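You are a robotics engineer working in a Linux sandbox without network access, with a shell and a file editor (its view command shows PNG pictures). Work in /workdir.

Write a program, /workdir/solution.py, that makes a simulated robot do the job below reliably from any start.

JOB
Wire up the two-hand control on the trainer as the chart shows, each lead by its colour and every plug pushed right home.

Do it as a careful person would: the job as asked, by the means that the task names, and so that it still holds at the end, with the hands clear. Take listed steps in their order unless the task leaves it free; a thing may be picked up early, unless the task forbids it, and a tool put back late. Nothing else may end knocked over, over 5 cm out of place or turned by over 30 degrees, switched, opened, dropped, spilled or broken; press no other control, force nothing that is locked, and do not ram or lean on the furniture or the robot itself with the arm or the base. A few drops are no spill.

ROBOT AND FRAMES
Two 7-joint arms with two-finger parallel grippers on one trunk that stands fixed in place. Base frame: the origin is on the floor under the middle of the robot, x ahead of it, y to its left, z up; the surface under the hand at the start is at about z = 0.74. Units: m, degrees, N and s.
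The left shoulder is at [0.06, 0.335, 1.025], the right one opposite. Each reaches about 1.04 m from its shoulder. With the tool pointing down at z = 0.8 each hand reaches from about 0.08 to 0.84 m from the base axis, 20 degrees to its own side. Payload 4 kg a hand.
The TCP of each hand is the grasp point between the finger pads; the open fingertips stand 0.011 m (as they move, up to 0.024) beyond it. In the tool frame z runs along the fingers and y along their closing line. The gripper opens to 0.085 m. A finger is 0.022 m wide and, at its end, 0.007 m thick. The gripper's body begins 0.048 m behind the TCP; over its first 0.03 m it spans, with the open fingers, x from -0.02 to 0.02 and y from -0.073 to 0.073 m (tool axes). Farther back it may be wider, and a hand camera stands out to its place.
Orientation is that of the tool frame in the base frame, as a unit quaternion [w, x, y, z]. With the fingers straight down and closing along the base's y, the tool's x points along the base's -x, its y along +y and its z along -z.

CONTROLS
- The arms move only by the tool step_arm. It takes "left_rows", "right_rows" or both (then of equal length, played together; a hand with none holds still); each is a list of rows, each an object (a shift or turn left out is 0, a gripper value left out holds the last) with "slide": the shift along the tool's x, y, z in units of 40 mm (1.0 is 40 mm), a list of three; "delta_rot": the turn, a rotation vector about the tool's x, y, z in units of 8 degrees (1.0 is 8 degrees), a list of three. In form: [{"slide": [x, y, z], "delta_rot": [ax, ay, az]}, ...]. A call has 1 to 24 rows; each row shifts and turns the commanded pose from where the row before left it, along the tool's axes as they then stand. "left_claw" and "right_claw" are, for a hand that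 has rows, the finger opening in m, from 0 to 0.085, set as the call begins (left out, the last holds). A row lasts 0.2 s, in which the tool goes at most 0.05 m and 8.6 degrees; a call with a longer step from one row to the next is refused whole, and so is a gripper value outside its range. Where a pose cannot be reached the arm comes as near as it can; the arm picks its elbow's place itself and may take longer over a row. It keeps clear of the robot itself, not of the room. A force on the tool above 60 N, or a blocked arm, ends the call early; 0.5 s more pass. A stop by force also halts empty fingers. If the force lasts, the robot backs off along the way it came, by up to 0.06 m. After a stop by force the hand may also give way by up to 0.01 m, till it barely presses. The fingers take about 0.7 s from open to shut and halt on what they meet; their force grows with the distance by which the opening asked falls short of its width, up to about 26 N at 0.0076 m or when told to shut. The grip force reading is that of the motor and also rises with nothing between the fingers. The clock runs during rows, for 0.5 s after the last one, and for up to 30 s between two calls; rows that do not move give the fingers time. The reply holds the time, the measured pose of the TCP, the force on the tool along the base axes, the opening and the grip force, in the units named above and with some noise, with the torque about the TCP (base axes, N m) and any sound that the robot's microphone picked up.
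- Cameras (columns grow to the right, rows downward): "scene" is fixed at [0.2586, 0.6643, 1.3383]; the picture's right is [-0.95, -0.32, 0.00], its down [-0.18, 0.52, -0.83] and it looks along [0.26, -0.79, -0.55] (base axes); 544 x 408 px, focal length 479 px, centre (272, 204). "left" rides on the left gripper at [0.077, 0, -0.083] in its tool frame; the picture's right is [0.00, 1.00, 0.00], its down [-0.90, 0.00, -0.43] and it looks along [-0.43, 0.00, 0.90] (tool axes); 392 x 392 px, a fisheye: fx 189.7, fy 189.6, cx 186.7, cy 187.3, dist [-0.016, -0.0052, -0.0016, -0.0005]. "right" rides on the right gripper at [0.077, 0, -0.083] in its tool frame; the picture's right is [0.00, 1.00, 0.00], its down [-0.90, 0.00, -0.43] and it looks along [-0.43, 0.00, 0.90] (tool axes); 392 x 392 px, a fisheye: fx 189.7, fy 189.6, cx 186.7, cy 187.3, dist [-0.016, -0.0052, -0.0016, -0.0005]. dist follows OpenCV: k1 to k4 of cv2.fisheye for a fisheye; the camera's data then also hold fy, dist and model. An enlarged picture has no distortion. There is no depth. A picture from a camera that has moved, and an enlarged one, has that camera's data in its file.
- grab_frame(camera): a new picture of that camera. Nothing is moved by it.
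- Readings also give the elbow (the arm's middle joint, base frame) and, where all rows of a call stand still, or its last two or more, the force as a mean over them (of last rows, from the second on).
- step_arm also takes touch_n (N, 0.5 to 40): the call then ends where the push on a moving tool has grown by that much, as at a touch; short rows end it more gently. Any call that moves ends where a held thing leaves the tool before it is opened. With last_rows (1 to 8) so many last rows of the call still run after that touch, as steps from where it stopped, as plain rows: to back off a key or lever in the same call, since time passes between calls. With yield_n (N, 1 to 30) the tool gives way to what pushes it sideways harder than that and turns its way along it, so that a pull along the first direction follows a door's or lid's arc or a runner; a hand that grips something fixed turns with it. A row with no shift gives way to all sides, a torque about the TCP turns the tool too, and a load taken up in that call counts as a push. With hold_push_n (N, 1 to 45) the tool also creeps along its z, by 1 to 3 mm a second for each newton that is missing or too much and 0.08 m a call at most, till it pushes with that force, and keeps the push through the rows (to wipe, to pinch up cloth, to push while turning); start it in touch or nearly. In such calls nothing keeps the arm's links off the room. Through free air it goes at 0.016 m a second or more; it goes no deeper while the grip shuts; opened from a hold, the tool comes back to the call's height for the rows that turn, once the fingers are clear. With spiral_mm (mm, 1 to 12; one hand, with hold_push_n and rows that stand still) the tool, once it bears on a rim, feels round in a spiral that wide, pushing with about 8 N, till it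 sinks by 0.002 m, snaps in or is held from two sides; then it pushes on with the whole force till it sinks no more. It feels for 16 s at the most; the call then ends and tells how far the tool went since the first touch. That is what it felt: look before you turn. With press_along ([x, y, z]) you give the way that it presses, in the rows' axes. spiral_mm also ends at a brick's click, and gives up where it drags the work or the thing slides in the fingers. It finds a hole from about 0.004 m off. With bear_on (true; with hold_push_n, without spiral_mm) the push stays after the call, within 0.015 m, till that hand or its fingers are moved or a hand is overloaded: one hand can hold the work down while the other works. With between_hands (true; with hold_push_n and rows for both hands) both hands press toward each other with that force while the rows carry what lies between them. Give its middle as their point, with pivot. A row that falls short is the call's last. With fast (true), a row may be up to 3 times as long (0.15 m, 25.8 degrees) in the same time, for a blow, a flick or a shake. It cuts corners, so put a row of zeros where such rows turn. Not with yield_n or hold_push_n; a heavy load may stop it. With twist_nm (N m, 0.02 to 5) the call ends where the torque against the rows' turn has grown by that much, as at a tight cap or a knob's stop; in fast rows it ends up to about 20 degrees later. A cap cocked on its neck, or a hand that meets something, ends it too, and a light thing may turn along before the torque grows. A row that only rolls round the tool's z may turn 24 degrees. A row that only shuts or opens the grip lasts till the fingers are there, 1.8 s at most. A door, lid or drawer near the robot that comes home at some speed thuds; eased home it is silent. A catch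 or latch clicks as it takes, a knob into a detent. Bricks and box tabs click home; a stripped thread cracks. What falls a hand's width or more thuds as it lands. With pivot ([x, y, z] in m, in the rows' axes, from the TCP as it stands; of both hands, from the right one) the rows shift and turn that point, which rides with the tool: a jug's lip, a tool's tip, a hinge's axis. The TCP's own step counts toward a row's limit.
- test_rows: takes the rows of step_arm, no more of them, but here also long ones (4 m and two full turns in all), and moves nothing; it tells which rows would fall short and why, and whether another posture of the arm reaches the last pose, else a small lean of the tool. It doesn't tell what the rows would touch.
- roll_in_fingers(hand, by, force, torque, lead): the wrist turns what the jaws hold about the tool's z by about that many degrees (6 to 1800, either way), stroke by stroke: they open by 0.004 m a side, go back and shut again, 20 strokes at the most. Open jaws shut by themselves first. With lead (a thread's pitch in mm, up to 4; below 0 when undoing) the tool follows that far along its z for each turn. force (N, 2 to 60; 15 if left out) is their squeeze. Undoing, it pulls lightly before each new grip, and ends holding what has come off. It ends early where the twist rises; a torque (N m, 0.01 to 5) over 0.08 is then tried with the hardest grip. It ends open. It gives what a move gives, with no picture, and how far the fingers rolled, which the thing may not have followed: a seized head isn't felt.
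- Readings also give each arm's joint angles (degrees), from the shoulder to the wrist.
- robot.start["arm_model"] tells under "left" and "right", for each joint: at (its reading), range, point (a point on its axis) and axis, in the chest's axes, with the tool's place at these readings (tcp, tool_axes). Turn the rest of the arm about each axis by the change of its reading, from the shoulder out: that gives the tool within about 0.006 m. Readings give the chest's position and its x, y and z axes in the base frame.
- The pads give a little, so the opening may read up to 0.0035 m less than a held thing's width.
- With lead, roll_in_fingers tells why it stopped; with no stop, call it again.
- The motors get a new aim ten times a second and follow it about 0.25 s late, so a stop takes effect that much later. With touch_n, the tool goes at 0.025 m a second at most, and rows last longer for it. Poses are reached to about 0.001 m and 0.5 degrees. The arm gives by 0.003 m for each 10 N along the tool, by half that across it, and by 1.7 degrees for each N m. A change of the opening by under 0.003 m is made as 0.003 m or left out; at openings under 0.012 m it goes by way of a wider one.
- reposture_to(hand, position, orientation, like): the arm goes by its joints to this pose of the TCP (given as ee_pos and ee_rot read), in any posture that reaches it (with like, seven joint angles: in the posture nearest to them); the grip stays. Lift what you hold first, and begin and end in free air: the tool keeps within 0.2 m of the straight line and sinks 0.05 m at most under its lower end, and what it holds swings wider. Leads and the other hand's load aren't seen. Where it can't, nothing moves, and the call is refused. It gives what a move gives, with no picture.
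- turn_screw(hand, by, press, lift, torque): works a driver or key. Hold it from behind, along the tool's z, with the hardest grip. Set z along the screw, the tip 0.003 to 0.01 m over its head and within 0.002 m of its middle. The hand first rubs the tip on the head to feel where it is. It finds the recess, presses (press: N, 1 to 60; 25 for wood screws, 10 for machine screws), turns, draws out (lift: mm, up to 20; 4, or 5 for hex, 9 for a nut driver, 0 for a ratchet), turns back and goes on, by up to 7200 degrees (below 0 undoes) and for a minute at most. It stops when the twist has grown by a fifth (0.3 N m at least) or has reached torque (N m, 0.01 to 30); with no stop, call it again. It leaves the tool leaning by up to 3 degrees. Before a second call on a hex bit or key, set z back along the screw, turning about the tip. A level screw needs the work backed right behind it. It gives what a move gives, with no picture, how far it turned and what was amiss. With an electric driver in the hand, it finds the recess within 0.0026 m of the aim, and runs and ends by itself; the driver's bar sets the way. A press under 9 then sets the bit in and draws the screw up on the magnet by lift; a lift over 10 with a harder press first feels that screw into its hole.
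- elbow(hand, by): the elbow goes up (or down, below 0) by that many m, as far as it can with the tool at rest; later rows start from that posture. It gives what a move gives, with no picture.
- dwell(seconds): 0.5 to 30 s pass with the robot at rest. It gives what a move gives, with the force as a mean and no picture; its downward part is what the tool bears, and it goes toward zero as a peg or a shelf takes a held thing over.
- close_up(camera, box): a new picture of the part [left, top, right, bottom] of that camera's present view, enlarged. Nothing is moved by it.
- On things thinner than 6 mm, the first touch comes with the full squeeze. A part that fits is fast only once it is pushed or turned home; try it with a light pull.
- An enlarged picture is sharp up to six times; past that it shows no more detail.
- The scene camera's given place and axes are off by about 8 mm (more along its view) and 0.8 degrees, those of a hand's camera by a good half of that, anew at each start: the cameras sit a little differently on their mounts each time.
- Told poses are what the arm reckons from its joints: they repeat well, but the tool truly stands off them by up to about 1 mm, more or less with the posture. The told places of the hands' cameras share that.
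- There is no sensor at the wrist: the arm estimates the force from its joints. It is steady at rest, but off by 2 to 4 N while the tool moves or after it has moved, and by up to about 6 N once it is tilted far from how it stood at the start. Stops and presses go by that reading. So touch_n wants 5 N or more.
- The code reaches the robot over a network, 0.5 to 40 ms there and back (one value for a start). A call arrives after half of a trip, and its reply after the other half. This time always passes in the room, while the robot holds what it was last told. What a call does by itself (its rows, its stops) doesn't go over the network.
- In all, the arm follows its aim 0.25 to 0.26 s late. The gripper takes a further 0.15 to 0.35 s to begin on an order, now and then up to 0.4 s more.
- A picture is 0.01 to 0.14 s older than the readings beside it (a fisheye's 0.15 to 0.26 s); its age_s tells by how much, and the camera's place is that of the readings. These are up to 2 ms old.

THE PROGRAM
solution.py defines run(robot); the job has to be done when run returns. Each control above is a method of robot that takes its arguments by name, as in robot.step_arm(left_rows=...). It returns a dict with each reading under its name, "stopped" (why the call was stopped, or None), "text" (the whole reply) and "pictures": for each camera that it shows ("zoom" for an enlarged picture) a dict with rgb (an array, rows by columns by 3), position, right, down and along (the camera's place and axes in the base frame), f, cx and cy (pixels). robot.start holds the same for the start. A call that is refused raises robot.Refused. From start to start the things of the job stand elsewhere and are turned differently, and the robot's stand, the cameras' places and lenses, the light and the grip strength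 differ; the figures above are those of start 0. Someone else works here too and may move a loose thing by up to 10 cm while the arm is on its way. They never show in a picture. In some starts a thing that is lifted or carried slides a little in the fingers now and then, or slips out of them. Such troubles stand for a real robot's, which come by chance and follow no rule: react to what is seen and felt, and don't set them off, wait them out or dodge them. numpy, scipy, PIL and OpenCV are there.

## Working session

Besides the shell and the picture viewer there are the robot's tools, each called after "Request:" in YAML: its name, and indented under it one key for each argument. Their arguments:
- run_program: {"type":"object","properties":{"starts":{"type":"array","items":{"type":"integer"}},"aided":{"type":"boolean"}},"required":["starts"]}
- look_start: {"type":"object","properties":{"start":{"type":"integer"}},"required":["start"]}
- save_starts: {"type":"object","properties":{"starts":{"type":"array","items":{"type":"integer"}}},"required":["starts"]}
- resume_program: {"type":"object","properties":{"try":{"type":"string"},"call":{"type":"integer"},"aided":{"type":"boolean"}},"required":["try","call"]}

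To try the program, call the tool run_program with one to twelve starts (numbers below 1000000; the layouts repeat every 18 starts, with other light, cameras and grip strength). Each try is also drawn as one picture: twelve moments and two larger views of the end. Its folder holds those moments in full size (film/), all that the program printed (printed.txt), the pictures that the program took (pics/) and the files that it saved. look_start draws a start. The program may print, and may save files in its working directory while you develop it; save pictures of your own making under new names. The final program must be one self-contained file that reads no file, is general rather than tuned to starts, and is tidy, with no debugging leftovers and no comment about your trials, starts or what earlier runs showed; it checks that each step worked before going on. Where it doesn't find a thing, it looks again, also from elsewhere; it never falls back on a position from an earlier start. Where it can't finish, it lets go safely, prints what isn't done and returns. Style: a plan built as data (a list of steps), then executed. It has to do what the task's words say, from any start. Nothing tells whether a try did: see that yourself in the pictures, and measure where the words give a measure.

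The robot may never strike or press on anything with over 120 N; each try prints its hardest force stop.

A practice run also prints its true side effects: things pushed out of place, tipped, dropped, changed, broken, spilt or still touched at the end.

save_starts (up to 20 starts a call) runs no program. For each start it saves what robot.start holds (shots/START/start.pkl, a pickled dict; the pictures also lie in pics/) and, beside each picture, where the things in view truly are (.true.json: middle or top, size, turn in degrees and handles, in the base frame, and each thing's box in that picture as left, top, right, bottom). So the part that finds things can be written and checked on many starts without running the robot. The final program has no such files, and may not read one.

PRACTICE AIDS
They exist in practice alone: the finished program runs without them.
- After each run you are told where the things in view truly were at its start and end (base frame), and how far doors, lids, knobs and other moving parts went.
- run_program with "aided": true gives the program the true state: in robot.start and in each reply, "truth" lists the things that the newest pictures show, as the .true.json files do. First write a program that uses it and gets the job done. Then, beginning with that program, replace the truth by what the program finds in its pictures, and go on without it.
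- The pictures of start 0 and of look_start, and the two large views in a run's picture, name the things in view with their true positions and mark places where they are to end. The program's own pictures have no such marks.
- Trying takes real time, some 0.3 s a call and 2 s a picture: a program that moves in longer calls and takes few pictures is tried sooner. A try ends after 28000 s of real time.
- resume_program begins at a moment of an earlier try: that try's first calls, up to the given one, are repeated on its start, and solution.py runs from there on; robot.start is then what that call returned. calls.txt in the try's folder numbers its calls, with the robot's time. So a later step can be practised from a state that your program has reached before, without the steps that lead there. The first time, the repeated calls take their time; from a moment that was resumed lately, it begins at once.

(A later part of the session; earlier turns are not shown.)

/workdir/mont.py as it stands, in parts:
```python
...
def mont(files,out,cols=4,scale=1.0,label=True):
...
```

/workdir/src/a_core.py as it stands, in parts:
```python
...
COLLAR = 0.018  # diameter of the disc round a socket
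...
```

```bash
cd /workdir && cat src/b_trainer.py && cat src/dev_data.py && cat t2.py && cat mont.py
```

```text
# ----------------------------------------------------------------------------------------
# Finding the trainer
# ----------------------------------------------------------------------------------------

def bench_from_keys(picture):
    """A rough bench frame from the two green keys in a picture, or None."""
    view = View(picture, placed(0, 0, TABLE_Z))
    red, green, blue = np.moveaxis(view.balanced(), -1, 0)
    mask = (green - np.maximum(red, blue) > 0.2 * green + 0.02).astype(np.uint8)
    _, _, stats, middles = cv2.connectedComponentsWithStats(mask)
    keys = []
    for area, middle in zip(stats[1:, cv2.CC_STAT_AREA], middles[1:]):
        if view.rays(middle)[2] < -0.2:
            point = view.on_plane(middle, 2, KEY[2])
            size = np.sqrt(area) * np.linalg.norm(point - view.camera.p) / view.focal[0]
            if 0.007 < size < 0.028 and 0.25 < point[0] < 1.0 and abs(point[1]) < 0.5:
                keys.append(point)
    pairs = [(abs(np.linalg.norm(a - b) - 2 * KEY[1]), a, b) for a, b in itertools.permutations(keys, 2)
             if a[1] - b[1] > 0.22]
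    error, left, right = min(pairs, key=lambda pair: pair[0], default=(1.0, None, None))
    if error > 0.02:
        return None
    axes = turn(np.degrees(np.arctan2(right[0] - left[0], left[1] - right[1])))
    return Pose((left + right) / 2 - axes @ (KEY * [1, 0, 1]) + TABLE_Z * Z, axes)


def find_collars(view):
    """The sockets' middles in a picture of the face, as {place along the face: pixel}."""
    step = 0.0004
    points = grid([0, 0, SOCKET_Z], -Y, -Z, 1200, 180, step)
    shade = view.sample(view.balanced().min(-1), points)
    panel = cv2.morphologyEx(shade, cv2.MORPH_CLOSE, np.ones((61, 61), np.uint8))
    discs = []
    for outline in cv2.findContours((shade < 0.68 * panel).astype(np.uint8), cv2.RETR_LIST, cv2.CHAIN_APPROX_NONE)[0]:
        if len(outline) > 80:
            middle, (short, long), _ = cv2.fitEllipse(outline)
            filled = cv2.contourArea(outline) / (np.pi * short * long / 4)
            if 0.8 * COLLAR < short * step and long * step < 1.2 * COLLAR and long < 1.12 * short and abs(filled - 1) < 0.012:
                discs.append(points[0, 0] - step * (middle[0] * Y + middle[1] * Z))
    places = np.array(list(SOCKETS.values()))
    best = {}
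    for a, b in itertools.combinations(discs, 2):
        for place_a, place_b in itertools.permutations(places, 2):
            scale = (a[1] - b[1]) / (place_a - place_b)
            middle = a + (b - a) * place_a / (place_a - place_b)
            if abs(scale - 1) < 0.15 and abs(middle[1]) < 0.03 and abs(a[2] - b[2]) < 0.1 * abs(a[1] - b[1]):
                expected = middle + np.outer(places, (a - b) / (place_a - place_b))
                match = {place: disc for place, spot in zip(places, expected) for disc in discs
                         if np.linalg.norm(disc - spot) < 0.003}
                best = max(best, match, key=len)
    return {place: view.project(disc) for place, disc in best.items()} if len(best) >= 4 else {}


def fit_bench(sightings, rough):
    """The bench frame and the camera's mount that best explain the sockets seen in several pictures."""
    def bench(values):
        return rough @ placed(*values[:3], values[3])

    def misfit(values):
        errors = [(View(picture, bench(values), values[4:]).project([[0, y, SOCKET_Z] for y in collars])
                   - list(collars.values())).ravel() / 0.4 for picture, collars in sightings]
        return np.concatenate(errors + [[(bench(values).p[2] - TABLE_Z) / 0.003], values[4:7] / 0.003, values[7:] / 0.006])

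    fit = least_squares(misfit, np.zeros(10), x_scale=[0.001] * 3 + [0.2] + [0.001] * 3 + [0.003] * 3, loss="soft_l1")
    return bench(fit.x), fit.x[4:], np.median(np.abs(fit.fun)) * 0.4


import pickle
def run(robot):
    H={s:Hand(robot,s) for s in ['left','right']}
    D={'start':robot.start,'cal':{},'views':[]}
    T=robot.start['truth']
    keys=[t['centre'] for t in T if 'key' in t['name']]
    true=placed(keys[0][0]-0.055,np.mean([k[1] for k in keys]),0.74);D['true']=true.p
    for c,p in robot.start['pictures'].items():
        b=bench_from_keys(p);print(c,None if b is None else ((b.p-true.p).round(4),round(b.heading,2)))
        if b is not None:rough=b
    def park(h):
        h.go(h.bench.inverse()@tool_at(0.36,0.46*h.outward,1.02,30*h.outward))
    def keep(tag,v,**kw):
        r=robot.dwell(seconds=0.5)
        D['views'].append(dict(tag=tag,pic=v.picture,tool=tuple(v.tool),width=v.width,side=h.side,bench=tuple(h.bench),mount=h.mount,truth=r['truth'],**kw))
    park(H['right'])
    for h in H.values():
        o=h.outward;h.bench=rough;S=[]
        for pose in [tool_at(-0.04,0.03*o,0.13,0,0),tool_at(-0.05,0,0.125,30,20),tool_at(-0.05,0,0.125,-30,20),tool_at(-0.07,0,0.125,0,40)]:
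            h.go(pose);v=h.look();c=find_collars(v);S.append((v.picture,c));print(len(c),end=' ')
        h.bench,h.mount,e=fit_bench([s for s in S if s[1]],rough)
        D['cal'][h.side]=(S,tuple(rough))
        print(h.side,((h.bench.p-true.p)*1000).round(2),round(h.bench.heading,3),(h.mount[:3]*1000).round(1),np.degrees(h.mount[3:]).round(2),e)
        h.go(tool_at(0.0,0,0.22,0,50));keep('chart',h.look());keep('chartz',h.zoom(np.array([0.25,0,0.14]),0.25))
        for y in [0.27*o,0.08*o]:
            h.go(tool_at(-0.06,y,0.17));keep('survey',h.look())
        rng=np.random.default_rng(int(true.p[0]*1000+true.p[1]*7000+o)%1000)
        for col,sock in ([('black',0.1113),('red',0.062)] if o>0 else [('blue',-0.026),('yellow',-0.1833)]):
            P=sorted([t for t in T if t['name']==col+' patch plug'],key=lambda t:-o*t['centre'][1])[0]
            hd=wrap(P['yaw']+90);u=turn(hd)[:,0];c=np.array(P['centre'])-true.p-0.002*u;c[2]=0.0065
            if o*hd<-25:continue
            h.go(tool_at(*(c+0.04*u)[:2],0.125,hd),claw=0.085);keep('A',h.zoom(c,0.042),col=col)
            h.go(tool_at(*c[:2],0.065,hd),claw=0.03);keep('B',h.zoom(c,0.042),col=col);keep('Bw',h.look(),col=col)
            for k in range(3):
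                dx,dz,lean=(0,0,0) if k==0 else (rng.uniform(-0.003,0.003),rng.uniform(0,0.004),rng.uniform(-9,9))
                g=tool_at(0,0,0,hd,lean);g=Pose(c+(dx-0.001)*u-g.R@[0,0,0.019+dz+abs(lean)*0.0002],g.R)
                h.go(g,step=0.012);h.settle(g)
                h.move(claw=0,rest=4)
                inhand=h.pose.inverse()@placed(*c,hd)
                keep('G',h.zoom(c,0.028),col=col,inhand=tuple(inhand))
                up=tool_at(*h.pose.p[:2],0.085,hd)
                h.go(up)
                keep('H',h.zoom((h.pose@inhand).p,0.028),col=col,inhand=tuple(inhand))
                if k==0 or k==2:
                    h.go(tool_at(-0.09,up.p[1],0.085),tool_at(-0.09,sock,0.085),tool_at(-0.038,sock,0.059))
                    keep('S',h.zoom((h.pose@inhand).p+0.004*X,0.032),col=col,inhand=tuple(inhand),sock=sock)
                    h.go(tool_at(-0.09,sock,0.085),tool_at(-0.09,up.p[1],0.085),up)
                h.go(g.shifted(0.001*Z),step=0.012);h.move(claw=0.03,rest=3);h.go(g.shifted(0.03*Z))
                P=min([t for t in h.reply['truth'] if t['name']==col+' patch plug'],key=lambda t:np.linalg.norm(np.array(t['centre'])-true.p-c))
                hd=wrap(P['yaw']+90);u=turn(hd)[:,0];c=np.array(P['centre'])-true.p-0.002*u;c[2]=0.0065
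            h.go(tool_at(*c[:2],0.13,hd))
        park(h)
    pickle.dump(D,open('data.pkl','wb'))
exec(open('src/a_core.py').read()+open('src/b_trainer.py').read())
import pickle,json
for i in range(18):
    s=pickle.load(open(f'shots/{i}/start.pkl','rb'))
    keys={t['name']:t['centre'] for c in ['scene','left','right'] for t in json.load(open(f'shots/{i}/pics/000_{c}.true.json'))['things'] if 'key' in t['name']}
    keys=list(keys.values())
    true=np.array([keys[0][0]-0.055,np.mean([k[1] for k in keys]),0.74])
    print(i,[(c,None if (b:=bench_from_keys(p)) is None else (((b.p-true)*1000).round(0)[:2].tolist(),float(round(b.heading,1)))) for c,p in s['pictures'].items()])
S=[]
rough=placed(0.628,-0.025,0.74,1)
for n in range(7):
    p=pickle.load(open(f'runs/003_start0/c{n}.pkl','rb'));c=find_collars(View(p,rough));print(len(c));S.append((p,c))
b,m,e=fit_bench([s for s in S if s[1]],rough);print(b.p,b.heading,m[:3],np.degrees(m[3:]),e)
import sys,cv2,numpy as np
def mont(files,out,cols=4,scale=1.0,label=True):
    ims=[cv2.imread(f) if isinstance(f,str) else f for f in files]
    H=max(i.shape[0] for i in ims);W=max(i.shape[1] for i in ims)
    o=[]
    for f,i in zip(files,ims):
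        c=np.zeros((H,W,3),np.uint8);c[:i.shape[0],:i.shape[1]]=i
        c=cv2.resize(c,None,fx=scale,fy=scale,interpolation=cv2.INTER_CUBIC if scale>1 else cv2.INTER_AREA)
        if label and isinstance(f,str): cv2.putText(c,f.split('/')[-1][:-4],(4,14),0,0.5,(255,0,255),1)
        o.append(c)
    while len(o)%cols:o.append(o[0]*0)
    cv2.imwrite(out,np.vstack([np.hstack(o[r:r+cols]) for r in range(0,len(o),cols)]))
if __name__=='__main__':
    mont(sys.argv[4:],sys.argv[1],int(sys.argv[2]),float(sys.argv[3]))
```

```bash
cd /workdir && python3 - <<'E'
s=open('src/b_trainer.py').read()
old=s[s.index("            filled = cv2.contourArea"):s.index("                discs.append")]
new="""            round_enough = 0.8 * COLLAR < short * step and long * step < 1.2 * COLLAR and long < 1.12 * short
            if round_enough and abs(cv2.contourArea(outline) / (np.pi * short * long / 4) - 1) < 0.012:
"""
open('src/b_trainer.py','w').write(s.replace(old,new))
E
python3 t2.py | tail -9; cat src/a_core.py src/b_trainer.py src/dev_data.py > solution.py
```

```text
17 [('scene', ([-12.0, -18.0], 0.7)), ('right', ([3.0, 3.0], -0.7)), ('left', ([0.0, 4.0], 0.4))]
9
10
10
6
8
8
10
[ 0.61962455 -0.0194761   0.74018425] 0.12473206134498276 [ 0.00127268 -0.00187066 -0.00190576] [ 0.1339819  -0.10785002  0.23933629] 0.14099335200461383
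```

View /workdir/start0/pics/000_scene.png

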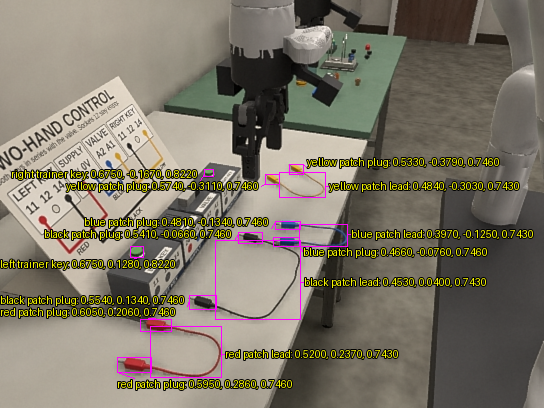

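Request:
run_program:
  starts: [0,1]
  aided: true

```text
start 0: the program ran to its end; ended at 282 s after 241 calls; force stops 0; side effects: none; picture: runs/008_start0/film.png
truly, at the start (base frame, m): red patch lead middle [0.52, 0.237, 0.743]; red patch plug middle [0.605, 0.206, 0.746], turned -83.0 degrees; red patch plug middle [0.595, 0.286, 0.746], turned -83.0 degrees; black patch lead middle [0.453, 0.04, 0.743]; black patch plug middle [0.554, 0.134, 0.746], turned -94.0 degrees; black patch plug middle [0.541, -0.066, 0.746], turned -94.0 degrees; yellow patch lead middle [0.484, -0.303, 0.743]; yellow patch plug middle [0.533, -0.379, 0.746], turned -121.0 degrees; yellow patch plug middle [0.574, -0.311, 0.746], turned -121.0 degrees; blue patch lead middle [0.397, -0.125, 0.743]; blue patch plug middle [0.481, -0.134, 0.746], turned -75.0 degrees; blue patch plug middle [0.466, -0.076, 0.746], turned -76.0 degrees; right trainer key middle [0.675, -0.167, 0.822], slid to -0.0 (shut 0.0, open 0.004); left trainer key middle [0.675, 0.128, 0.822], slid to -0.0 (shut 0.0, open 0.004)
truly, at the end (base frame, m): red patch lead middle [0.506, 0.255, 0.743]; red patch plug middle [0.566, 0.176, 0.746], turned -121.0 degrees; red patch plug middle [0.596, 0.286, 0.746], turned -94.0 degrees; black patch lead middle [0.451, 0.034, 0.743]; black patch plug middle [0.553, 0.132, 0.746], turned -88.0 degrees; black patch plug middle [0.541, -0.066, 0.746], turned -92.0 degrees; yellow patch lead middle [0.461, -0.312, 0.743]; yellow patch plug middle [0.533, -0.377, 0.746], turned -107.0 degrees; yellow patch plug middle [0.545, -0.252, 0.746], turned -74.0 degrees; blue patch lead middle [0.411, -0.119, 0.743]; blue patch plug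 middle [0.483, -0.135, 0.746], turned -76.0 degrees; blue patch plug middle [0.496, -0.098, 0.746], turned -93.0 degrees
truly, parts that move: right trainer key slides from 0 (shut) to 4 (open) mm: -0 at the start, -0 to -0 on the way, -0 at the end; left trainer key slides from 0 (shut) to 4 (open) mm: -0 at the start, -0 to -0 on the way, -0 at the end
scene (array([0.0007, 0.0156, 0.    ]), np.float64(-0.33))
right (array([-0.0058, -0.0047,  0.    ]), np.float64(-0.39))
left (array([ 0.0021, -0.0002,  0.    ]), np.float64(0.52))
10 8 8 10 left [ 0.13 -0.45  0.67] -0.004 [ 1.3 -0.7 -1.8] [ 0.28 -0.2   0.32] 0.1710768163206653
10 8 8 10 right [ 0.15  0.15 -0.71] 0.184 [-1.6  3.2 -6.9] [-0.18 -0.05 -0.39] 0.13228137718178345

start 1: the program ran to its end; ended at 115 s after 94 calls; force stops 0; side effects: none; picture: runs/008_start1/film.png
truly, at the start (base frame, m): red patch lead middle [0.272, 0.313, 0.743]; red patch plug middle [0.317, 0.236, 0.746], turned -123.0 degrees; red patch plug middle [0.361, 0.302, 0.746], turned -123.0 degrees; black patch lead middle [0.262, 0.042, 0.742]; black patch plug middle [0.392, 0.085, 0.746], turned -118.0 degrees; black patch plug middle [0.297, -0.091, 0.746], turned -118.0 degrees; yellow patch lead middle [0.397, -0.335, 0.743]; yellow patch plug middle [0.487, -0.336, 0.746], turned -64.0 degrees; yellow patch plug middle [0.453, -0.263, 0.746], turned -64.0 degrees; blue patch lead middle [0.309, -0.132, 0.743]; blue patch plug middle [0.39, -0.128, 0.746], turned -73.0 degrees; blue patch plug middle [0.372, -0.071, 0.746], turned -73.0 degrees; left trainer key middle [0.525, 0.128, 0.822], slid to -0.0 (shut 0.0, open 0.004); right trainer key middle [0.525, -0.167, 0.822], slid to -0.0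 (shut 0.0, open 0.004); wiring chart middle [0.708, -0.016, 0.873], turned -104.0 degrees
truly, at the end (base frame, m): red patch lead middle [0.272, 0.313, 0.743]; red patch plug middle [0.317, 0.236, 0.746], turned -123.0 degrees; red patch plug middle [0.361, 0.302, 0.746], turned -123.0 degrees; black patch lead middle [0.259, 0.043, 0.742]; black patch plug middle [0.392, 0.085, 0.746], turned -118.0 degrees; black patch plug middle [0.297, -0.07, 0.746], turned -100.0 degrees; yellow patch lead middle [0.397, -0.335, 0.743]; yellow patch plug middle [0.487, -0.336, 0.746], turned -64.0 degrees; yellow patch plug middle [0.453, -0.263, 0.746], turned -64.0 degrees; blue patch lead middle [0.322, -0.111, 0.743]; blue patch plug middle [0.395, -0.124, 0.746], turned -82.0 degrees; blue patch plug middle [0.403, -0.067, 0.746], turned -82.0 degrees; right trainer key middle [0.525, -0.167, 0.822], slid to -0.0 (shut 0.0, open 0.004); left trainer key middle [0.525, 0.128, 0.822], slid to -0.0 (shut 0.0, open 0.004)
truly, parts that move: left trainer key slides from 0 (shut) to 4 (open) mm: -0 at the start, -0 to -0 on the way, -0 at the end; right trainer key slides from 0 (shut) to 4 (open) mm: -0 at the start, -0 to -0 on the way, -0 at the end
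scene (array([-0.0196,  0.0169,  0.    ]), np.float64(-0.27))
right (array([-0.0015, -0.0105,  0.    ]), np.float64(0.08))
left (array([-0.0034,  0.0054,  0.    ]), np.float64(0.33))
8 8 8 10 left [-0.11  0.78  0.16] 0.061 [-1.3  2.2 -1.1] [-0.09 -0.2   0.13] 0.06385531372157516
8 8 8 10 right [ 0.42 -0.03 -1.32] -0.126 [ 2.6  0.5 -2.6] [-0.02  0.34  0.12] 0.06351120425279078
```

Request:
run_program:
  starts: [2,3,4,5,6,7,9,10,12,13]
  aided: true

```text
start 2: the program ran to its end; ended at 223 s after 191 calls; force stops 0; side effects: none; picture: runs/009_start2/film.png
truly, at the start (base frame, m): red patch lead middle [0.471, 0.255, 0.743]; red patch plug middle [0.56, 0.243, 0.746], turned -71.0 degrees; red patch plug middle [0.535, 0.319, 0.746], turned -71.0 degrees; black patch lead middle [0.331, 0.074, 0.743]; black patch plug middle [0.429, 0.17, 0.746], turned -92.0 degrees; black patch plug middle [0.421, -0.03, 0.747], turned -93.0 degrees; yellow patch lead middle [0.325, -0.284, 0.743]; yellow patch plug middle [0.415, -0.272, 0.746], turned -56.0 degrees; yellow patch plug middle [0.37, -0.206, 0.746], turned -56.0 degrees; blue patch lead middle [0.41, -0.048, 0.743]; blue patch plug middle [0.482, -0.094, 0.746], turned -102.0 degrees; blue patch plug middle [0.494, -0.035, 0.746], turned -103.0 degrees; left trainer key middle [0.575, 0.128, 0.822], slid to -0.0 (shut 0.0, open 0.004); right trainer key middle [0.575, -0.167, 0.822], slid to -0.0 (shut 0.0, open 0.004); wiring chart middle [0.739, 0.113, 0.873], turned -100.0 degrees
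truly, at the end (base frame, m): red patch lead middle [0.426, 0.3, 0.743]; red patch plug middle [0.436, 0.195, 0.746], turned -153.0 degrees; red patch plug middle [0.533, 0.314, 0.746], turned -100.0 degrees; black patch lead middle [0.321, 0.07, 0.743]; black patch plug middle [0.43, 0.159, 0.746], turned -95.0 degrees; black patch plug middle [0.399, -0.043, 0.746], turned -97.0 degrees; yellow patch lead middle [0.325, -0.284, 0.743]; yellow patch plug middle [0.415, -0.272, 0.746], turned -56.0 degrees; yellow patch plug middle [0.37, -0.206, 0.746], turned -56.0 degrees; blue patch lead middle [0.398, -0.062, 0.743]; blue patch plug middle [0.479, -0.095, 0.746], turned -95.0 degrees; blue patch plug middle [0.475, -0.035, 0.746], turned -96.0 degrees; right trainer key middle [0.575, -0.167, 0.822], slid to -0.0 (shut 0.0, open 0.004); left trainer key middle [0.575, 0.128, 0.822], slid to -0.0 (shut 0.0, open 0.004)
truly, parts that move: left trainer key slides from 0 (shut) to 4 (open) mm: -0 at the start, -0 to -0 on the way, -0 at the end; right trainer key slides from 0 (shut) to 4 (open) mm: -0 at the start, -0 to -0 on the way, -0 at the end
scene (array([ 0.0105, -0.0078,  0.    ]), np.float64(0.83))
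right (array([-0.0152, -0.0125,  0.    ]), np.float64(0.55))
left (array([0.0042, 0.0002, 0.    ]), np.float64(0.18))
10 8 8 10 left [-0.14 -1.87  0.11] 0.082 [-2.2 -1.3  1.2] [ 0.39 -0.07  0.17] 0.0831010147479958
6 7 8 10 right [-0.99  1.22 -3.46] 0.349 [ 2.9  2.  -4.4] [-1.24  0.07  0.46] 0.19112635418463242

start 3: the program crashed; ended at 173 s after 144 calls; force stops 0; side effects: none; picture: runs/009_start3/film.png
truly, at the start (base frame, m): red patch lead middle [0.449, 0.237, 0.743]; red patch plug middle [0.533, 0.204, 0.746], turned -85.0 degrees; red patch plug middle [0.526, 0.283, 0.746], turned -85.0 degrees; black patch lead middle [0.421, 0.01, 0.742]; black patch plug middle [0.55, 0.057, 0.746], turned -117.0 degrees; black patch plug middle [0.46, -0.122, 0.746], turned -117.0 degrees; yellow patch lead middle [0.564, -0.424, 0.743]; yellow patch plug middle [0.654, -0.428, 0.746], turned -66.0 degrees; yellow patch plug middle [0.622, -0.355, 0.746], turned -66.0 degrees; blue patch lead middle [0.464, -0.167, 0.743]; blue patch plug middle [0.547, -0.183, 0.746], turned -82.0 degrees; blue patch plug middle [0.538, -0.124, 0.746], turned -82.0 degrees; left trainer key middle [0.675, 0.078, 0.822], slid to -0.0 (shut 0.0, open 0.004); right trainer key middle [0.675, -0.217, 0.822], slid to -0.0 (shut 0.0, open 0.004)
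truly, at the end (base frame, m): red patch lead middle [0.447, 0.22, 0.743]; red patch plug middle [0.514, 0.129, 0.746], turned -129.0 degrees; red patch plug middle [0.526, 0.282, 0.746], turned -79.0 degrees; black patch lead middle [0.42, 0.009, 0.742]; black patch plug middle [0.55, 0.056, 0.746], turned -115.0 degrees; black patch plug middle [0.46, -0.122, 0.747], turned -117.0 degrees; yellow patch lead middle [0.564, -0.424, 0.743]; yellow patch plug middle [0.654, -0.428, 0.746], turned -66.0 degrees; yellow patch plug middle [0.622, -0.355, 0.746], turned -66.0 degrees; blue patch lead middle [0.465, -0.171, 0.743]; blue patch plug middle [0.547, -0.181, 0.746], turned -80.0 degrees; blue patch plug middle [0.54, -0.134, 0.746], turned -83.0 degrees; right trainer key middle [0.675, -0.217, 0.822], slid to -0.0 (shut 0.0, open 0.004); wiring chart middle [0.892, -0.099, 0.873], turned -100.0 degrees
truly, parts that move: left trainer key slides from 0 (shut) to 4 (open) mm: -0 at the start, -0 to -0 on the way, -0 at the end; right trainer key slides from 0 (shut) to 4 (open) mm: -0 at the start, -0 to -0 on the way, -0 at the end
scene None
right (array([-0.0034,  0.0011,  0.    ]), np.float64(-0.33))
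left (array([-0.0016,  0.0027,  0.    ]), np.float64(-0.44))
10 8 8 10 left [-0.09  0.83  0.2 ] 0.036 [0.3 1.  4.1] [ 0.14 -0.33 -0.25] 0.09332305947816621
10 8 8 10 right [-0.28  0.72 -1.32] 0.132 [ 0.6 -1.6 -2.3] [-0.17 -0.29 -0.27] 0.07270580486158451
Traceback (most recent call last):
  File "solution.py", line 416, in run
    h.go(tool_at(*(c+0.04*u)[:2],0.125,hd),claw=0.085);keep('A',h.zoom(c,0.042),col=col)
    ~~~~^^^^^^^^^^^^^^^^^^^^^^^^^^^^^^^^^^^^^^^^^^^^^^
  File "solution.py", line 290, in go
    raise Trouble(f"the {self.side} hand was held up on its way")
<run_path>.Trouble: the right hand was held up on its way

start 4: the program ran to its end; ended at 227 s after 194 calls; force stops 0; side effects: none; picture: runs/009_start4/film.png
truly, at the start (base frame, m): red patch lead middle [0.251, 0.248, 0.743]; red patch plug middle [0.295, 0.169, 0.746], turned -124.0 degrees; red patch plug middle [0.34, 0.235, 0.746], turned -125.0 degrees; black patch lead middle [0.267, -0.013, 0.742]; black patch plug middle [0.316, 0.115, 0.746], turned -68.0 degrees; black patch plug middle [0.392, -0.07, 0.746], turned -68.0 degrees; yellow patch lead middle [0.311, -0.309, 0.743]; yellow patch plug middle [0.393, -0.346, 0.746], turned -88.0 degrees; yellow patch plug middle [0.391, -0.266, 0.746], turned -88.0 degrees; blue patch lead middle [0.282, -0.223, 0.743]; blue patch plug middle [0.366, -0.228, 0.746], turned -73.0 degrees; blue patch plug middle [0.348, -0.171, 0.746], turned -73.0 degrees; left trainer key middle [0.525, 0.078, 0.822], slid to -0.0 (shut 0.0, open 0.004); right trainer key middle [0.525, -0.217, 0.822], slid to -0.0 (shut 0.0, open 0.004); wiring chart middle [0.741, -0.087, 0.873], turned -71.0 degrees
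truly, at the end (base frame, m): red patch lead middle [0.251, 0.248, 0.743]; red patch plug middle [0.295, 0.169, 0.746], turned -124.0 degrees; red patch plug middle [0.34, 0.235, 0.746], turned -125.0 degrees; black patch lead middle [0.265, -0.006, 0.742]; black patch plug middle [0.32, 0.114, 0.746], turned -72.0 degrees; black patch plug middle [0.393, -0.069, 0.746], turned -75.0 degrees; yellow patch lead middle [0.311, -0.307, 0.743]; yellow patch plug middle [0.39, -0.347, 0.746], turned -88.0 degrees; yellow patch plug middle [0.392, -0.262, 0.746], turned -87.0 degrees; blue patch lead middle [0.295, -0.189, 0.743]; blue patch plug middle [0.373, -0.228, 0.746], turned -98.0 degrees; blue patch plug middle [0.374, -0.155, 0.746], turned -85.0 degrees; right trainer key middle [0.525, -0.217, 0.822], slid to -0.0 (shut 0.0, open 0.004)
truly, parts that move: left trainer key slides from 0 (shut) to 4 (open) mm: -0 at the start, -0 to -0 on the way, -0 at the end; right trainer key slides from 0 (shut) to 4 (open) mm: -0 at the start, -0 to -0 on the way, -0 at the end
scene (array([ 0.0093, -0.003 ,  0.    ]), np.float64(-0.67))
right (array([-0.0042, -0.008 ,  0.    ]), np.float64(0.07))
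left (array([0.0026, 0.0001, 0.    ]), np.float64(0.46))
10 8 9 10 left [-0.75 -0.1  -0.23] 0.335 [-1.1 -4.1 -2.7] [-0.16  0.08  0.12] 0.07494813540159839
10 8 8 10 right [-0.34 -0.63 -0.77] 0.091 [ 2.6  2.4 -1.7] [0.07 0.05 0.19] 0.0818347651146496

start 5: the program ran to its end; ended at 236 s after 195 calls; force stops 0; side effects: none; picture: runs/009_start5/film.png
truly, at the start (base frame, m): red patch lead middle [0.559, 0.292, 0.743]; red patch plug middle [0.646, 0.266, 0.746], turned -80.0 degrees; red patch plug middle [0.632, 0.345, 0.746], turned -80.0 degrees; black patch lead middle [0.448, 0.12, 0.743]; black patch plug middle [0.561, 0.198, 0.746], turned -102.0 degrees; black patch plug middle [0.52, 0.003, 0.746], turned -102.0 degrees; yellow patch lead middle [0.602, -0.29, 0.743]; yellow patch plug middle [0.674, -0.344, 0.746], turned -101.0 degrees; yellow patch plug middle [0.69, -0.266, 0.746], turned -101.0 degrees; blue patch lead middle [0.471, -0.147, 0.743]; blue patch plug middle [0.553, -0.126, 0.746], turned -55.0 degrees; blue patch plug middle [0.518, -0.077, 0.746], turned -55.0 degrees; left trainer key middle [0.675, 0.177, 0.822], slid to -0.0 (shut 0.0, open 0.004); right trainer key middle [0.675, -0.118, 0.822], slid to -0.0 (shut 0.0, open 0.004)
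truly, at the end (base frame, m): red patch lead middle [0.524, 0.343, 0.743]; red patch plug middle [0.541, 0.24, 0.746], turned -149.0 degrees; red patch plug middle [0.628, 0.352, 0.746], turned -105.0 degrees; black patch lead middle [0.447, 0.114, 0.743]; black patch plug middle [0.561, 0.202, 0.746], turned -94.0 degrees; black patch plug middle [0.521, 0.003, 0.746], turned -98.0 degrees; yellow patch lead middle [0.568, -0.353, 0.743]; yellow patch plug middle [0.673, -0.34, 0.746], turned -64.0 degrees; yellow patch plug middle [0.557, -0.249, 0.746], turned -16.0 degrees; blue patch lead middle [0.47, -0.146, 0.743]; blue patch plug middle [0.553, -0.126, 0.746], turned -55.0 degrees; blue patch plug middle [0.518, -0.077, 0.746], turned -55.0 degrees
truly, parts that move: left trainer key slides from 0 (shut) to 4 (open) mm: -0 at the start, -0 to -0 on the way, -0 at the end; right trainer key slides from 0 (shut) to 4 (open) mm: -0 at the start, -0 to -0 on the way, -0 at the end
scene (array([-0.0119, -0.017 ,  0.    ]), np.float64(0.76))
right (array([-0.0012, -0.0009,  0.    ]), np.float64(0.46))
left (array([0.0053, 0.005 , 0.    ]), np.float64(-0.62))
10 9 9 10 left [-0.01  1.46 -0.28] 0.103 [ 0.3 -5.9  1.5] [ 0.15 -0.54 -0.48] 0.04955391800262987
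9 8 8 10 right [-0.41  0.96 -0.49] -0.217 [ 3.4 -0.4  4. ] [ 0.05 -0.14  0.57] 0.09668626151272974

start 6: the program ran to its end; ended at 238 s after 193 calls; force stops 0; side effects: none; picture: runs/009_start6/film.png
truly, at the start (base frame, m): red patch lead middle [0.507, 0.392, 0.743]; red patch plug middle [0.565, 0.323, 0.746], turned -113.0 degrees; red patch plug middle [0.597, 0.396, 0.746], turned -113.0 degrees; black patch lead middle [0.473, 0.173, 0.743]; black patch plug middle [0.569, 0.271, 0.746], turned -91.0 degrees; black patch plug middle [0.566, 0.071, 0.746], turned -91.0 degrees; yellow patch lead middle [0.587, -0.316, 0.743]; yellow patch plug middle [0.677, -0.313, 0.746], turned -62.0 degrees; yellow patch plug middle [0.64, -0.243, 0.746], turned -62.0 degrees; blue patch lead middle [0.465, -0.111, 0.743]; blue patch plug middle [0.55, -0.113, 0.746], turned -71.0 degrees; blue patch plug middle [0.53, -0.056, 0.746], turned -71.0 degrees; right trainer key middle [0.675, -0.117, 0.822], slid to -0.0 (shut 0.0, open 0.004); left trainer key middle [0.675, 0.178, 0.822], slid to -0.0 (shut 0.0, open 0.004)
truly, at the end (base frame, m): red patch lead middle [0.5, 0.388, 0.743]; red patch plug middle [0.529, 0.29, 0.746], turned -143.0 degrees; red patch plug middle [0.595, 0.392, 0.747], turned -109.0 degrees; black patch lead middle [0.472, 0.159, 0.743]; black patch plug middle [0.568, 0.265, 0.746], turned -81.0 degrees; black patch plug middle [0.567, 0.071, 0.746], turned -83.0 degrees; yellow patch lead middle [0.587, -0.316, 0.743]; yellow patch plug middle [0.677, -0.313, 0.746], turned -62.0 degrees; yellow patch plug middle [0.64, -0.243, 0.746], turned -62.0 degrees; blue patch lead middle [0.468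, -0.105, 0.743]; blue patch plug middle [0.55, -0.111, 0.746], turned -71.0 degrees; blue patch plug middle [0.534, -0.045, 0.746], turned -63.0 degrees
truly, parts that move: right trainer key slides from 0 (shut) to 4 (open) mm: -0 at the start, -0 to -0 on the way, -0 at the end; left trainer key slides from 0 (shut) to 4 (open) mm: -0 at the start, -0 to -0 on the way, -0 at the end
scene (array([0.0096, 0.0351, 0.    ]), np.float64(-0.69))
right (array([0.0032, 0.003 , 0.    ]), np.float64(0.11))
left (array([-0.0033,  0.0075,  0.    ]), np.float64(0.39))
8 8 7 10 left [-0.32 -0.67 -0.3 ] 0.082 [-3.2  1.2 -7.5] [ 0.25 -0.06  0.21] 0.12360677764773698
10 8 8 10 right [-0.59 -0.15 -1.47] 0.203 [ 2.5 -3.4  5.5] [ 0.07 -0.2   0.04] 0.120966218893102

start 7: the program ran to its end; ended at 296 s after 250 calls; force stops 0; side effects: none; picture: runs/009_start7/film.png
truly, at the start (base frame, m): red patch lead middle [0.473, 0.258, 0.743]; red patch plug middle [0.535, 0.192, 0.746], turned -110.0 degrees; red patch plug middle [0.562, 0.267, 0.746], turned -110.0 degrees; black patch lead middle [0.387, 0.031, 0.743]; black patch plug middle [0.489, 0.123, 0.746], turned -95.0 degrees; black patch plug middle [0.473, -0.076, 0.746], turned -95.0 degrees; yellow patch lead middle [0.388, -0.363, 0.743]; yellow patch plug middle [0.462, -0.415, 0.746], turned -99.0 degrees; yellow patch plug middle [0.475, -0.336, 0.746], turned -99.0 degrees; blue patch lead middle [0.416, -0.22, 0.743]; blue patch plug middle [0.478, -0.278, 0.746], turned -112.0 degrees; blue patch plug middle [0.501, -0.222, 0.746], turned -112.0 degrees; right trainer key middle [0.625, -0.217, 0.822], slid to -0.0 (shut 0.0, open 0.004); left trainer key middle [0.625,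 0.078, 0.822], slid to -0.0 (shut 0.0, open 0.004)
truly, at the end (base frame, m): red patch lead middle [0.465, 0.259, 0.743]; red patch plug middle [0.498, 0.164, 0.746], turned -140.0 degrees; red patch plug middle [0.561, 0.264, 0.747], turned -109.0 degrees; black patch lead middle [0.386, 0.024, 0.743]; black patch plug middle [0.488, 0.121, 0.746], turned -89.0 degrees; black patch plug middle [0.474, -0.076, 0.746], turned -91.0 degrees; yellow patch lead middle [0.395, -0.36, 0.743]; yellow patch plug middle [0.461, -0.415, 0.746], turned -99.0 degrees; yellow patch plug middle [0.488, -0.325, 0.746], turned -88.0 degrees; blue patch lead middle [0.399, -0.222, 0.743]; blue patch plug middle [0.476, -0.277, 0.746], turned -107.0 degrees; blue patch plug middle [0.474, -0.164, 0.746], turned -67.0 degrees; right trainer key middle [0.625, -0.217, 0.822], slid to -0.0 (shut 0.0, open 0.004)
truly, parts that move: right trainer key slides from 0 (shut) to 4 (open) mm: -0 at the start, -0 to -0 on the way, -0 at the end; left trainer key slides from 0 (shut) to 4 (open) mm: -0 at the start, -0 to -0 on the way, -0 at the end
scene (array([-0.0055,  0.0225,  0.    ]), np.float64(-1.38))
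right (array([-0.004 , -0.0051,  0.    ]), np.float64(-0.47))
left (array([-0.0025,  0.0015,  0.    ]), np.float64(-0.37))
8 8 8 10 left [ 0.25  0.05 -0.43] 0.167 [-1.5  2.5  7. ] [ 0.06 -0.17 -0.05] 0.11516411188881648
9 8 8 10 right [ 0.99 -1.11 -1.86] -0.116 [-0.  -3.1 -5.5] [-0.51 -0.31 -0.03] 0.048389322407871305

start 9: the program ran to its end; ended at 245 s after 201 calls; force stops 0; side effects: none; picture: runs/009_start9/film.png
truly, at the start (base frame, m): red patch lead middle [0.382, 0.307, 0.743]; red patch plug middle [0.473, 0.311, 0.746], turned -61.0 degrees; red patch plug middle [0.434, 0.381, 0.746], turned -61.0 degrees; black patch lead middle [0.208, 0.071, 0.742]; black patch plug middle [0.32, 0.151, 0.746], turned -101.0 degrees; black patch plug middle [0.281, -0.046, 0.746], turned -101.0 degrees; yellow patch lead middle [0.34, -0.306, 0.743]; yellow patch plug middle [0.428, -0.321, 0.746], turned -73.0 degrees; yellow patch plug middle [0.406, -0.244, 0.746], turned -73.0 degrees; blue patch lead middle [0.297, -0.098, 0.743]; blue patch plug middle [0.381, -0.089, 0.746], turned -63.0 degrees; blue patch plug middle [0.355, -0.035, 0.746], turned -63.0 degrees; right trainer key middle [0.475, -0.118, 0.822], slid to -0.0 (shut 0.0, open 0.004); left trainer key middle [0.475, 0.177, 0.822], slid to -0.0 (shut 0.0, open 0.004); wiring chart middle [0.631, -0.021, 0.873], turned -93.0 degrees
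truly, at the end (base frame, m): red patch lead middle [0.326, 0.35, 0.743]; red patch plug middle [0.347, 0.242, 0.746], turned -150.0 degrees; red patch plug middle [0.428, 0.38, 0.746], turned -93.0 degrees; black patch lead middle [0.207, 0.07, 0.742]; black patch plug middle [0.32, 0.152, 0.746], turned -96.0 degrees; black patch plug middle [0.281, -0.046, 0.746], turned -101.0 degrees; yellow patch lead middle [0.329, -0.31, 0.743]; yellow patch plug middle [0.429, -0.316, 0.746], turned -69.0 degrees; yellow patch plug middle [0.35, -0.209, 0.746], turned -34.0 degrees; blue patch lead middle [0.296, -0.096, 0.743]; blue patch plug middle [0.381, -0.089, 0.746], turned -65.0 degrees; blue patch plug middle [0.355, -0.035, 0.746], turned -64.0 degrees; left trainer key middle [0.475, 0.177, 0.822], slid to -0.0 (shut 0.0, open 0.004); right trainer key middle [0.475, -0.118, 0.822], slid to -0.0 (shut 0.0, open 0.004)
truly, parts that move: right trainer key slides from 0 (shut) to 4 (open) mm: -0 at the start, -0 to -0 on the way, -0 at the end; left trainer key slides from 0 (shut) to 4 (open) mm: -0 at the start, -0 to -0 on the way, -0 at the end
scene (array([0.0011, 0.0213, 0.    ]), np.float64(-0.04))
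right (array([0.0057, 0.0087, 0.    ]), np.float64(0.12))
left (array([-0.0013,  0.0085,  0.    ]), np.float64(-0.83))
9 8 7 10 left [ 0.2   0.46 -0.69] 0.045 [ -1.7   0.1 -10.9] [ 0.26  0.07 -0.9 ] 0.11035979710825927
9 8 8 10 right [-0.67  0.4  -1.02] -0.358 [-2.5 -5.   4.8] [ 0.54 -0.64  0.39] 0.11239822017500956

start 10: the program ran to its end; ended at 297 s after 247 calls; force stops 0; side effects: none; picture: runs/009_start10/film.png
truly, at the start (base frame, m): red patch lead middle [0.387, 0.211, 0.743]; red patch plug middle [0.477, 0.209, 0.746], turned -65.0 degrees; red patch plug middle [0.444, 0.281, 0.746], turned -65.0 degrees; black patch lead middle [0.388, 0.051, 0.743]; black patch plug middle [0.481, 0.152, 0.746], turned -89.0 degrees; black patch plug middle [0.483, -0.048, 0.746], turned -89.0 degrees; yellow patch lead middle [0.446, -0.253, 0.743]; yellow patch plug middle [0.494, -0.329, 0.746], turned -122.0 degrees; yellow patch plug middle [0.536, -0.261, 0.746], turned -122.0 degrees; blue patch lead middle [0.398, -0.132, 0.743]; blue patch plug middle [0.469, -0.177, 0.746], turned -101.0 degrees; blue patch plug middle [0.481, -0.118, 0.746], turned -101.0 degrees; right trainer key middle [0.625, -0.167, 0.822], slid to -0.0 (shut 0.0, open 0.004); left trainer key middle [0.625, 0.128, 0.822], slid to -0.0 (shut 0.0, open 0.004)
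truly, at the end (base frame, m): red patch lead middle [0.384, 0.21, 0.743]; red patch plug middle [0.478, 0.181, 0.746], turned -87.0 degrees; red patch plug middle [0.446, 0.278, 0.746], turned -66.0 degrees; black patch lead middle [0.387, 0.044, 0.743]; black patch plug middle [0.48, 0.147, 0.746], turned -86.0 degrees; black patch plug middle [0.483, -0.049, 0.746], turned -86.0 degrees; yellow patch lead middle [0.421, -0.273, 0.743]; yellow patch plug middle [0.494, -0.333, 0.746], turned -108.0 degrees; yellow patch plug middle [0.506, -0.252, 0.746], turned -102.0 degrees; blue patch lead middle [0.399, -0.134, 0.743]; blue patch plug middle [0.472, -0.18, 0.746], turned -103.0 degrees; blue patch plug middle [0.483, -0.104, 0.746], turned -87.0 degrees; right trainer key middle [0.625, -0.167, 0.822], slid to -0.0 (shut 0.0, open 0.004)
truly, parts that move: right trainer key slides from 0 (shut) to 4 (open) mm: -0 at the start, -0 to -0 on the way, -0 at the end; left trainer key slides from 0 (shut) to 4 (open) mm: -0 at the start, -0 to -0 on the way, -0 at the end
scene (array([-0.0171, -0.0203,  0.    ]), np.float64(-0.1))
right (array([-0.0112, -0.0032,  0.    ]), np.float64(-0.87))
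left (array([0.0036, 0.0073, 0.    ]), np.float64(-0.34))
10 8 9 10 left [ 0.4  -1.41  0.23] -0.084 [-3.2 -1.7  3.3] [ 0.12 -0.8   0.06] 0.07360350845938667
10 8 7 10 right [-0.41 -2.13  1.31] 0.243 [-1.6  4.6  1.5] [-0.23  0.13  0.23] 0.09542529885932538

start 12: the program ran to its end; ended at 300 s after 250 calls; force stops 0; side effects: none; picture: runs/009_start12/film.png
truly, at the start (base frame, m): red patch lead middle [0.55, 0.4, 0.743]; red patch plug middle [0.638, 0.379, 0.746], turned -77.0 degrees; red patch plug middle [0.62, 0.457, 0.746], turned -77.0 degrees; black patch lead middle [0.428, 0.184, 0.743]; black patch plug middle [0.518, 0.288, 0.746], turned -87.0 degrees; black patch plug middle [0.528, 0.088, 0.746], turned -87.0 degrees; yellow patch lead middle [0.563, -0.175, 0.743]; yellow patch plug middle [0.616, -0.248, 0.746], turned -118.0 degrees; yellow patch plug middle [0.654, -0.178, 0.746], turned -118.0 degrees; blue patch lead middle [0.48, 0.004, 0.743]; blue patch plug middle [0.534, -0.061, 0.746], turned -120.0 degrees; blue patch plug middle [0.563, -0.009, 0.746], turned -120.0 degrees; right trainer key middle [0.675, -0.067, 0.822], slid to -0.0 (shut 0.0, open 0.004); left trainer key middle [0.675, 0.228, 0.822], slid to -0.0 (shut 0.0, open 0.004)
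truly, at the end (base frame, m): red patch lead middle [0.516, 0.421, 0.743]; red patch plug middle [0.546, 0.316, 0.746], turned -144.0 degrees; red patch plug middle [0.617, 0.458, 0.747], turned -90.0 degrees; black patch lead middle [0.428, 0.172, 0.743]; black patch plug middle [0.52, 0.262, 0.746], turned -93.0 degrees; black patch plug middle [0.529, 0.087, 0.746], turned -86.0 degrees; yellow patch lead middle [0.512, -0.22, 0.743]; yellow patch plug middle [0.613, -0.246, 0.746], turned -85.0 degrees; yellow patch plug middle [0.556, -0.133, 0.746], turned -53.0 degrees; blue patch lead middle [0.46, -0.01, 0.743]; blue patch plug middle [0.532, -0.061, 0.746], turned -107.0 degrees; blue patch plug middle [0.543, 0.011, 0.746], turned -94.0 degrees; left trainer key middle [0.675, 0.228, 0.822], slid to -0.0 (shut 0.0, open 0.004)
truly, parts that move: right trainer key slides from 0 (shut) to 4 (open) mm: -0 at the start, -0 to -0 on the way, -0 at the end; left trainer key slides from 0 (shut) to 4 (open) mm: -0 at the start, -0 to -0 on the way, -0 at the end
scene (array([ 0.0127, -0.0098,  0.    ]), np.float64(0.75))
right (array([-0.0098, -0.0096,  0.    ]), np.float64(0.36))
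left (array([-0.0069, -0.0061,  0.    ]), np.float64(-0.08))
7 8 8 10 left [-0.55  0.07 -0.04] 0.451 [ 2.5  1.9 -4.6] [ 0.12  0.45 -0.48] 0.15070364164955663
8 8 8 10 right [-1.31 -0.25 -1.66] 0.143 [ 0.3  1.5 -7.9] [0.19 0.16 0.22] 0.09089762527781886

start 13: the program ran to its end; ended at 286 s after 242 calls; force stops 0; side effects: none; picture: runs/009_start13/film.png
truly, at the start (base frame, m): red patch lead middle [0.403, 0.3, 0.743]; red patch plug middle [0.474, 0.245, 0.746], turned -101.0 degrees; red patch plug middle [0.489, 0.323, 0.746], turned -101.0 degrees; black patch lead middle [0.355, 0.086, 0.743]; black patch plug middle [0.464, 0.17, 0.746], turned -99.0 degrees; black patch plug middle [0.433, -0.028, 0.746], turned -99.0 degrees; yellow patch lead middle [0.374, -0.235, 0.743]; yellow patch plug middle [0.442, -0.295, 0.746], turned -106.0 degrees; yellow patch plug middle [0.463, -0.218, 0.746], turned -106.0 degrees; blue patch lead middle [0.336, -0.123, 0.743]; blue patch plug middle [0.419, -0.143, 0.746], turned -83.0 degrees; blue patch plug middle [0.411, -0.084, 0.746], turned -83.0 degrees; left trainer key middle [0.575, 0.178, 0.822], slid to -0.0 (shut 0.0, open 0.004); right trainer key middle [0.575, -0.117, 0.822], slid to -0.0 (shut 0.0, open 0.004); wiring chart middle [0.721, -0.079, 0.873], turned -88.0 degrees
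truly, at the end (base frame, m): red patch lead middle [0.398, 0.303, 0.743]; red patch plug middle [0.45, 0.218, 0.746], turned -126.0 degrees; red patch plug middle [0.491, 0.322, 0.746], turned -101.0 degrees; black patch lead middle [0.353, 0.077, 0.743]; black patch plug middle [0.463, 0.169, 0.746], turned -93.0 degrees; black patch plug middle [0.433, -0.028, 0.746], turned -94.0 degrees; yellow patch lead middle [0.362, -0.245, 0.743]; yellow patch plug middle [0.438, -0.295, 0.746], turned -100.0 degrees; yellow patch plug middle [0.448, -0.21, 0.746], turned -90.0 degrees; blue patch lead middle [0.342, -0.095, 0.743]; blue patch plug middle [0.418, -0.137, 0.746], turned -101.0 degrees; blue patch plug middle [0.422, -0.071, 0.746], turned -92.0 degrees; left trainer key middle [0.575, 0.178, 0.822], slid to -0.0 (shut 0.0, open 0.004)
truly, parts that move: left trainer key slides from 0 (shut) to 4 (open) mm: -0 at the start, -0 to -0 on the way, -0 at the end; right trainer key slides from 0 (shut) to 4 (open) mm: -0 at the start, -0 to -0 on the way, -0 at the end
scene (array([-0.0324, -0.005 ,  0.    ]), np.float64(0.04))
right (array([-0.0003,  0.0017,  0.    ]), np.float64(-0.6))
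left (array([0.0001, 0.0007, 0.    ]), np.float64(0.56))
9 8 8 10 left [0.06 0.41 0.38] 0.151 [0.7 3.3 2.7] [ 0.35 -0.45  0.25] 0.09933492281047052
8 8 8 10 right [ 0.58 -0.23 -1.31] -0.089 [-0.1  2.9 -2.9] [ 0.1  -0.53 -0.35] 0.050937498262953795
```

```bash
cd /workdir && cat > showdata.py <<'E'
import pickle,sys,cv2,numpy as np
from mont import mont
D=pickle.load(open(sys.argv[1]+'/data.pkl','rb'))
tags=sys.argv[2].split(',')
ims=[]
for i,v in enumerate(D['views']):
    if v['tag'] in tags:
        im=cv2.resize(v['pic']['rgb'][...,::-1].copy(),(392,392),interpolation=cv2.INTER_AREA)
        cv2.putText(im,f"{i} {v['tag']} {v.get('col','')} {v['pic']['rgb'].shape[0]}",(4,14),0,0.5,(255,0,255),1);ims.append(im)
mont(ims[:int(sys.argv[3]) if len(sys.argv)>3 else 99],'v/m.png',4,1.0)
E
python3 showdata.py runs/008_start0 A,B,Bw,survey
```

```text
(no output)
```

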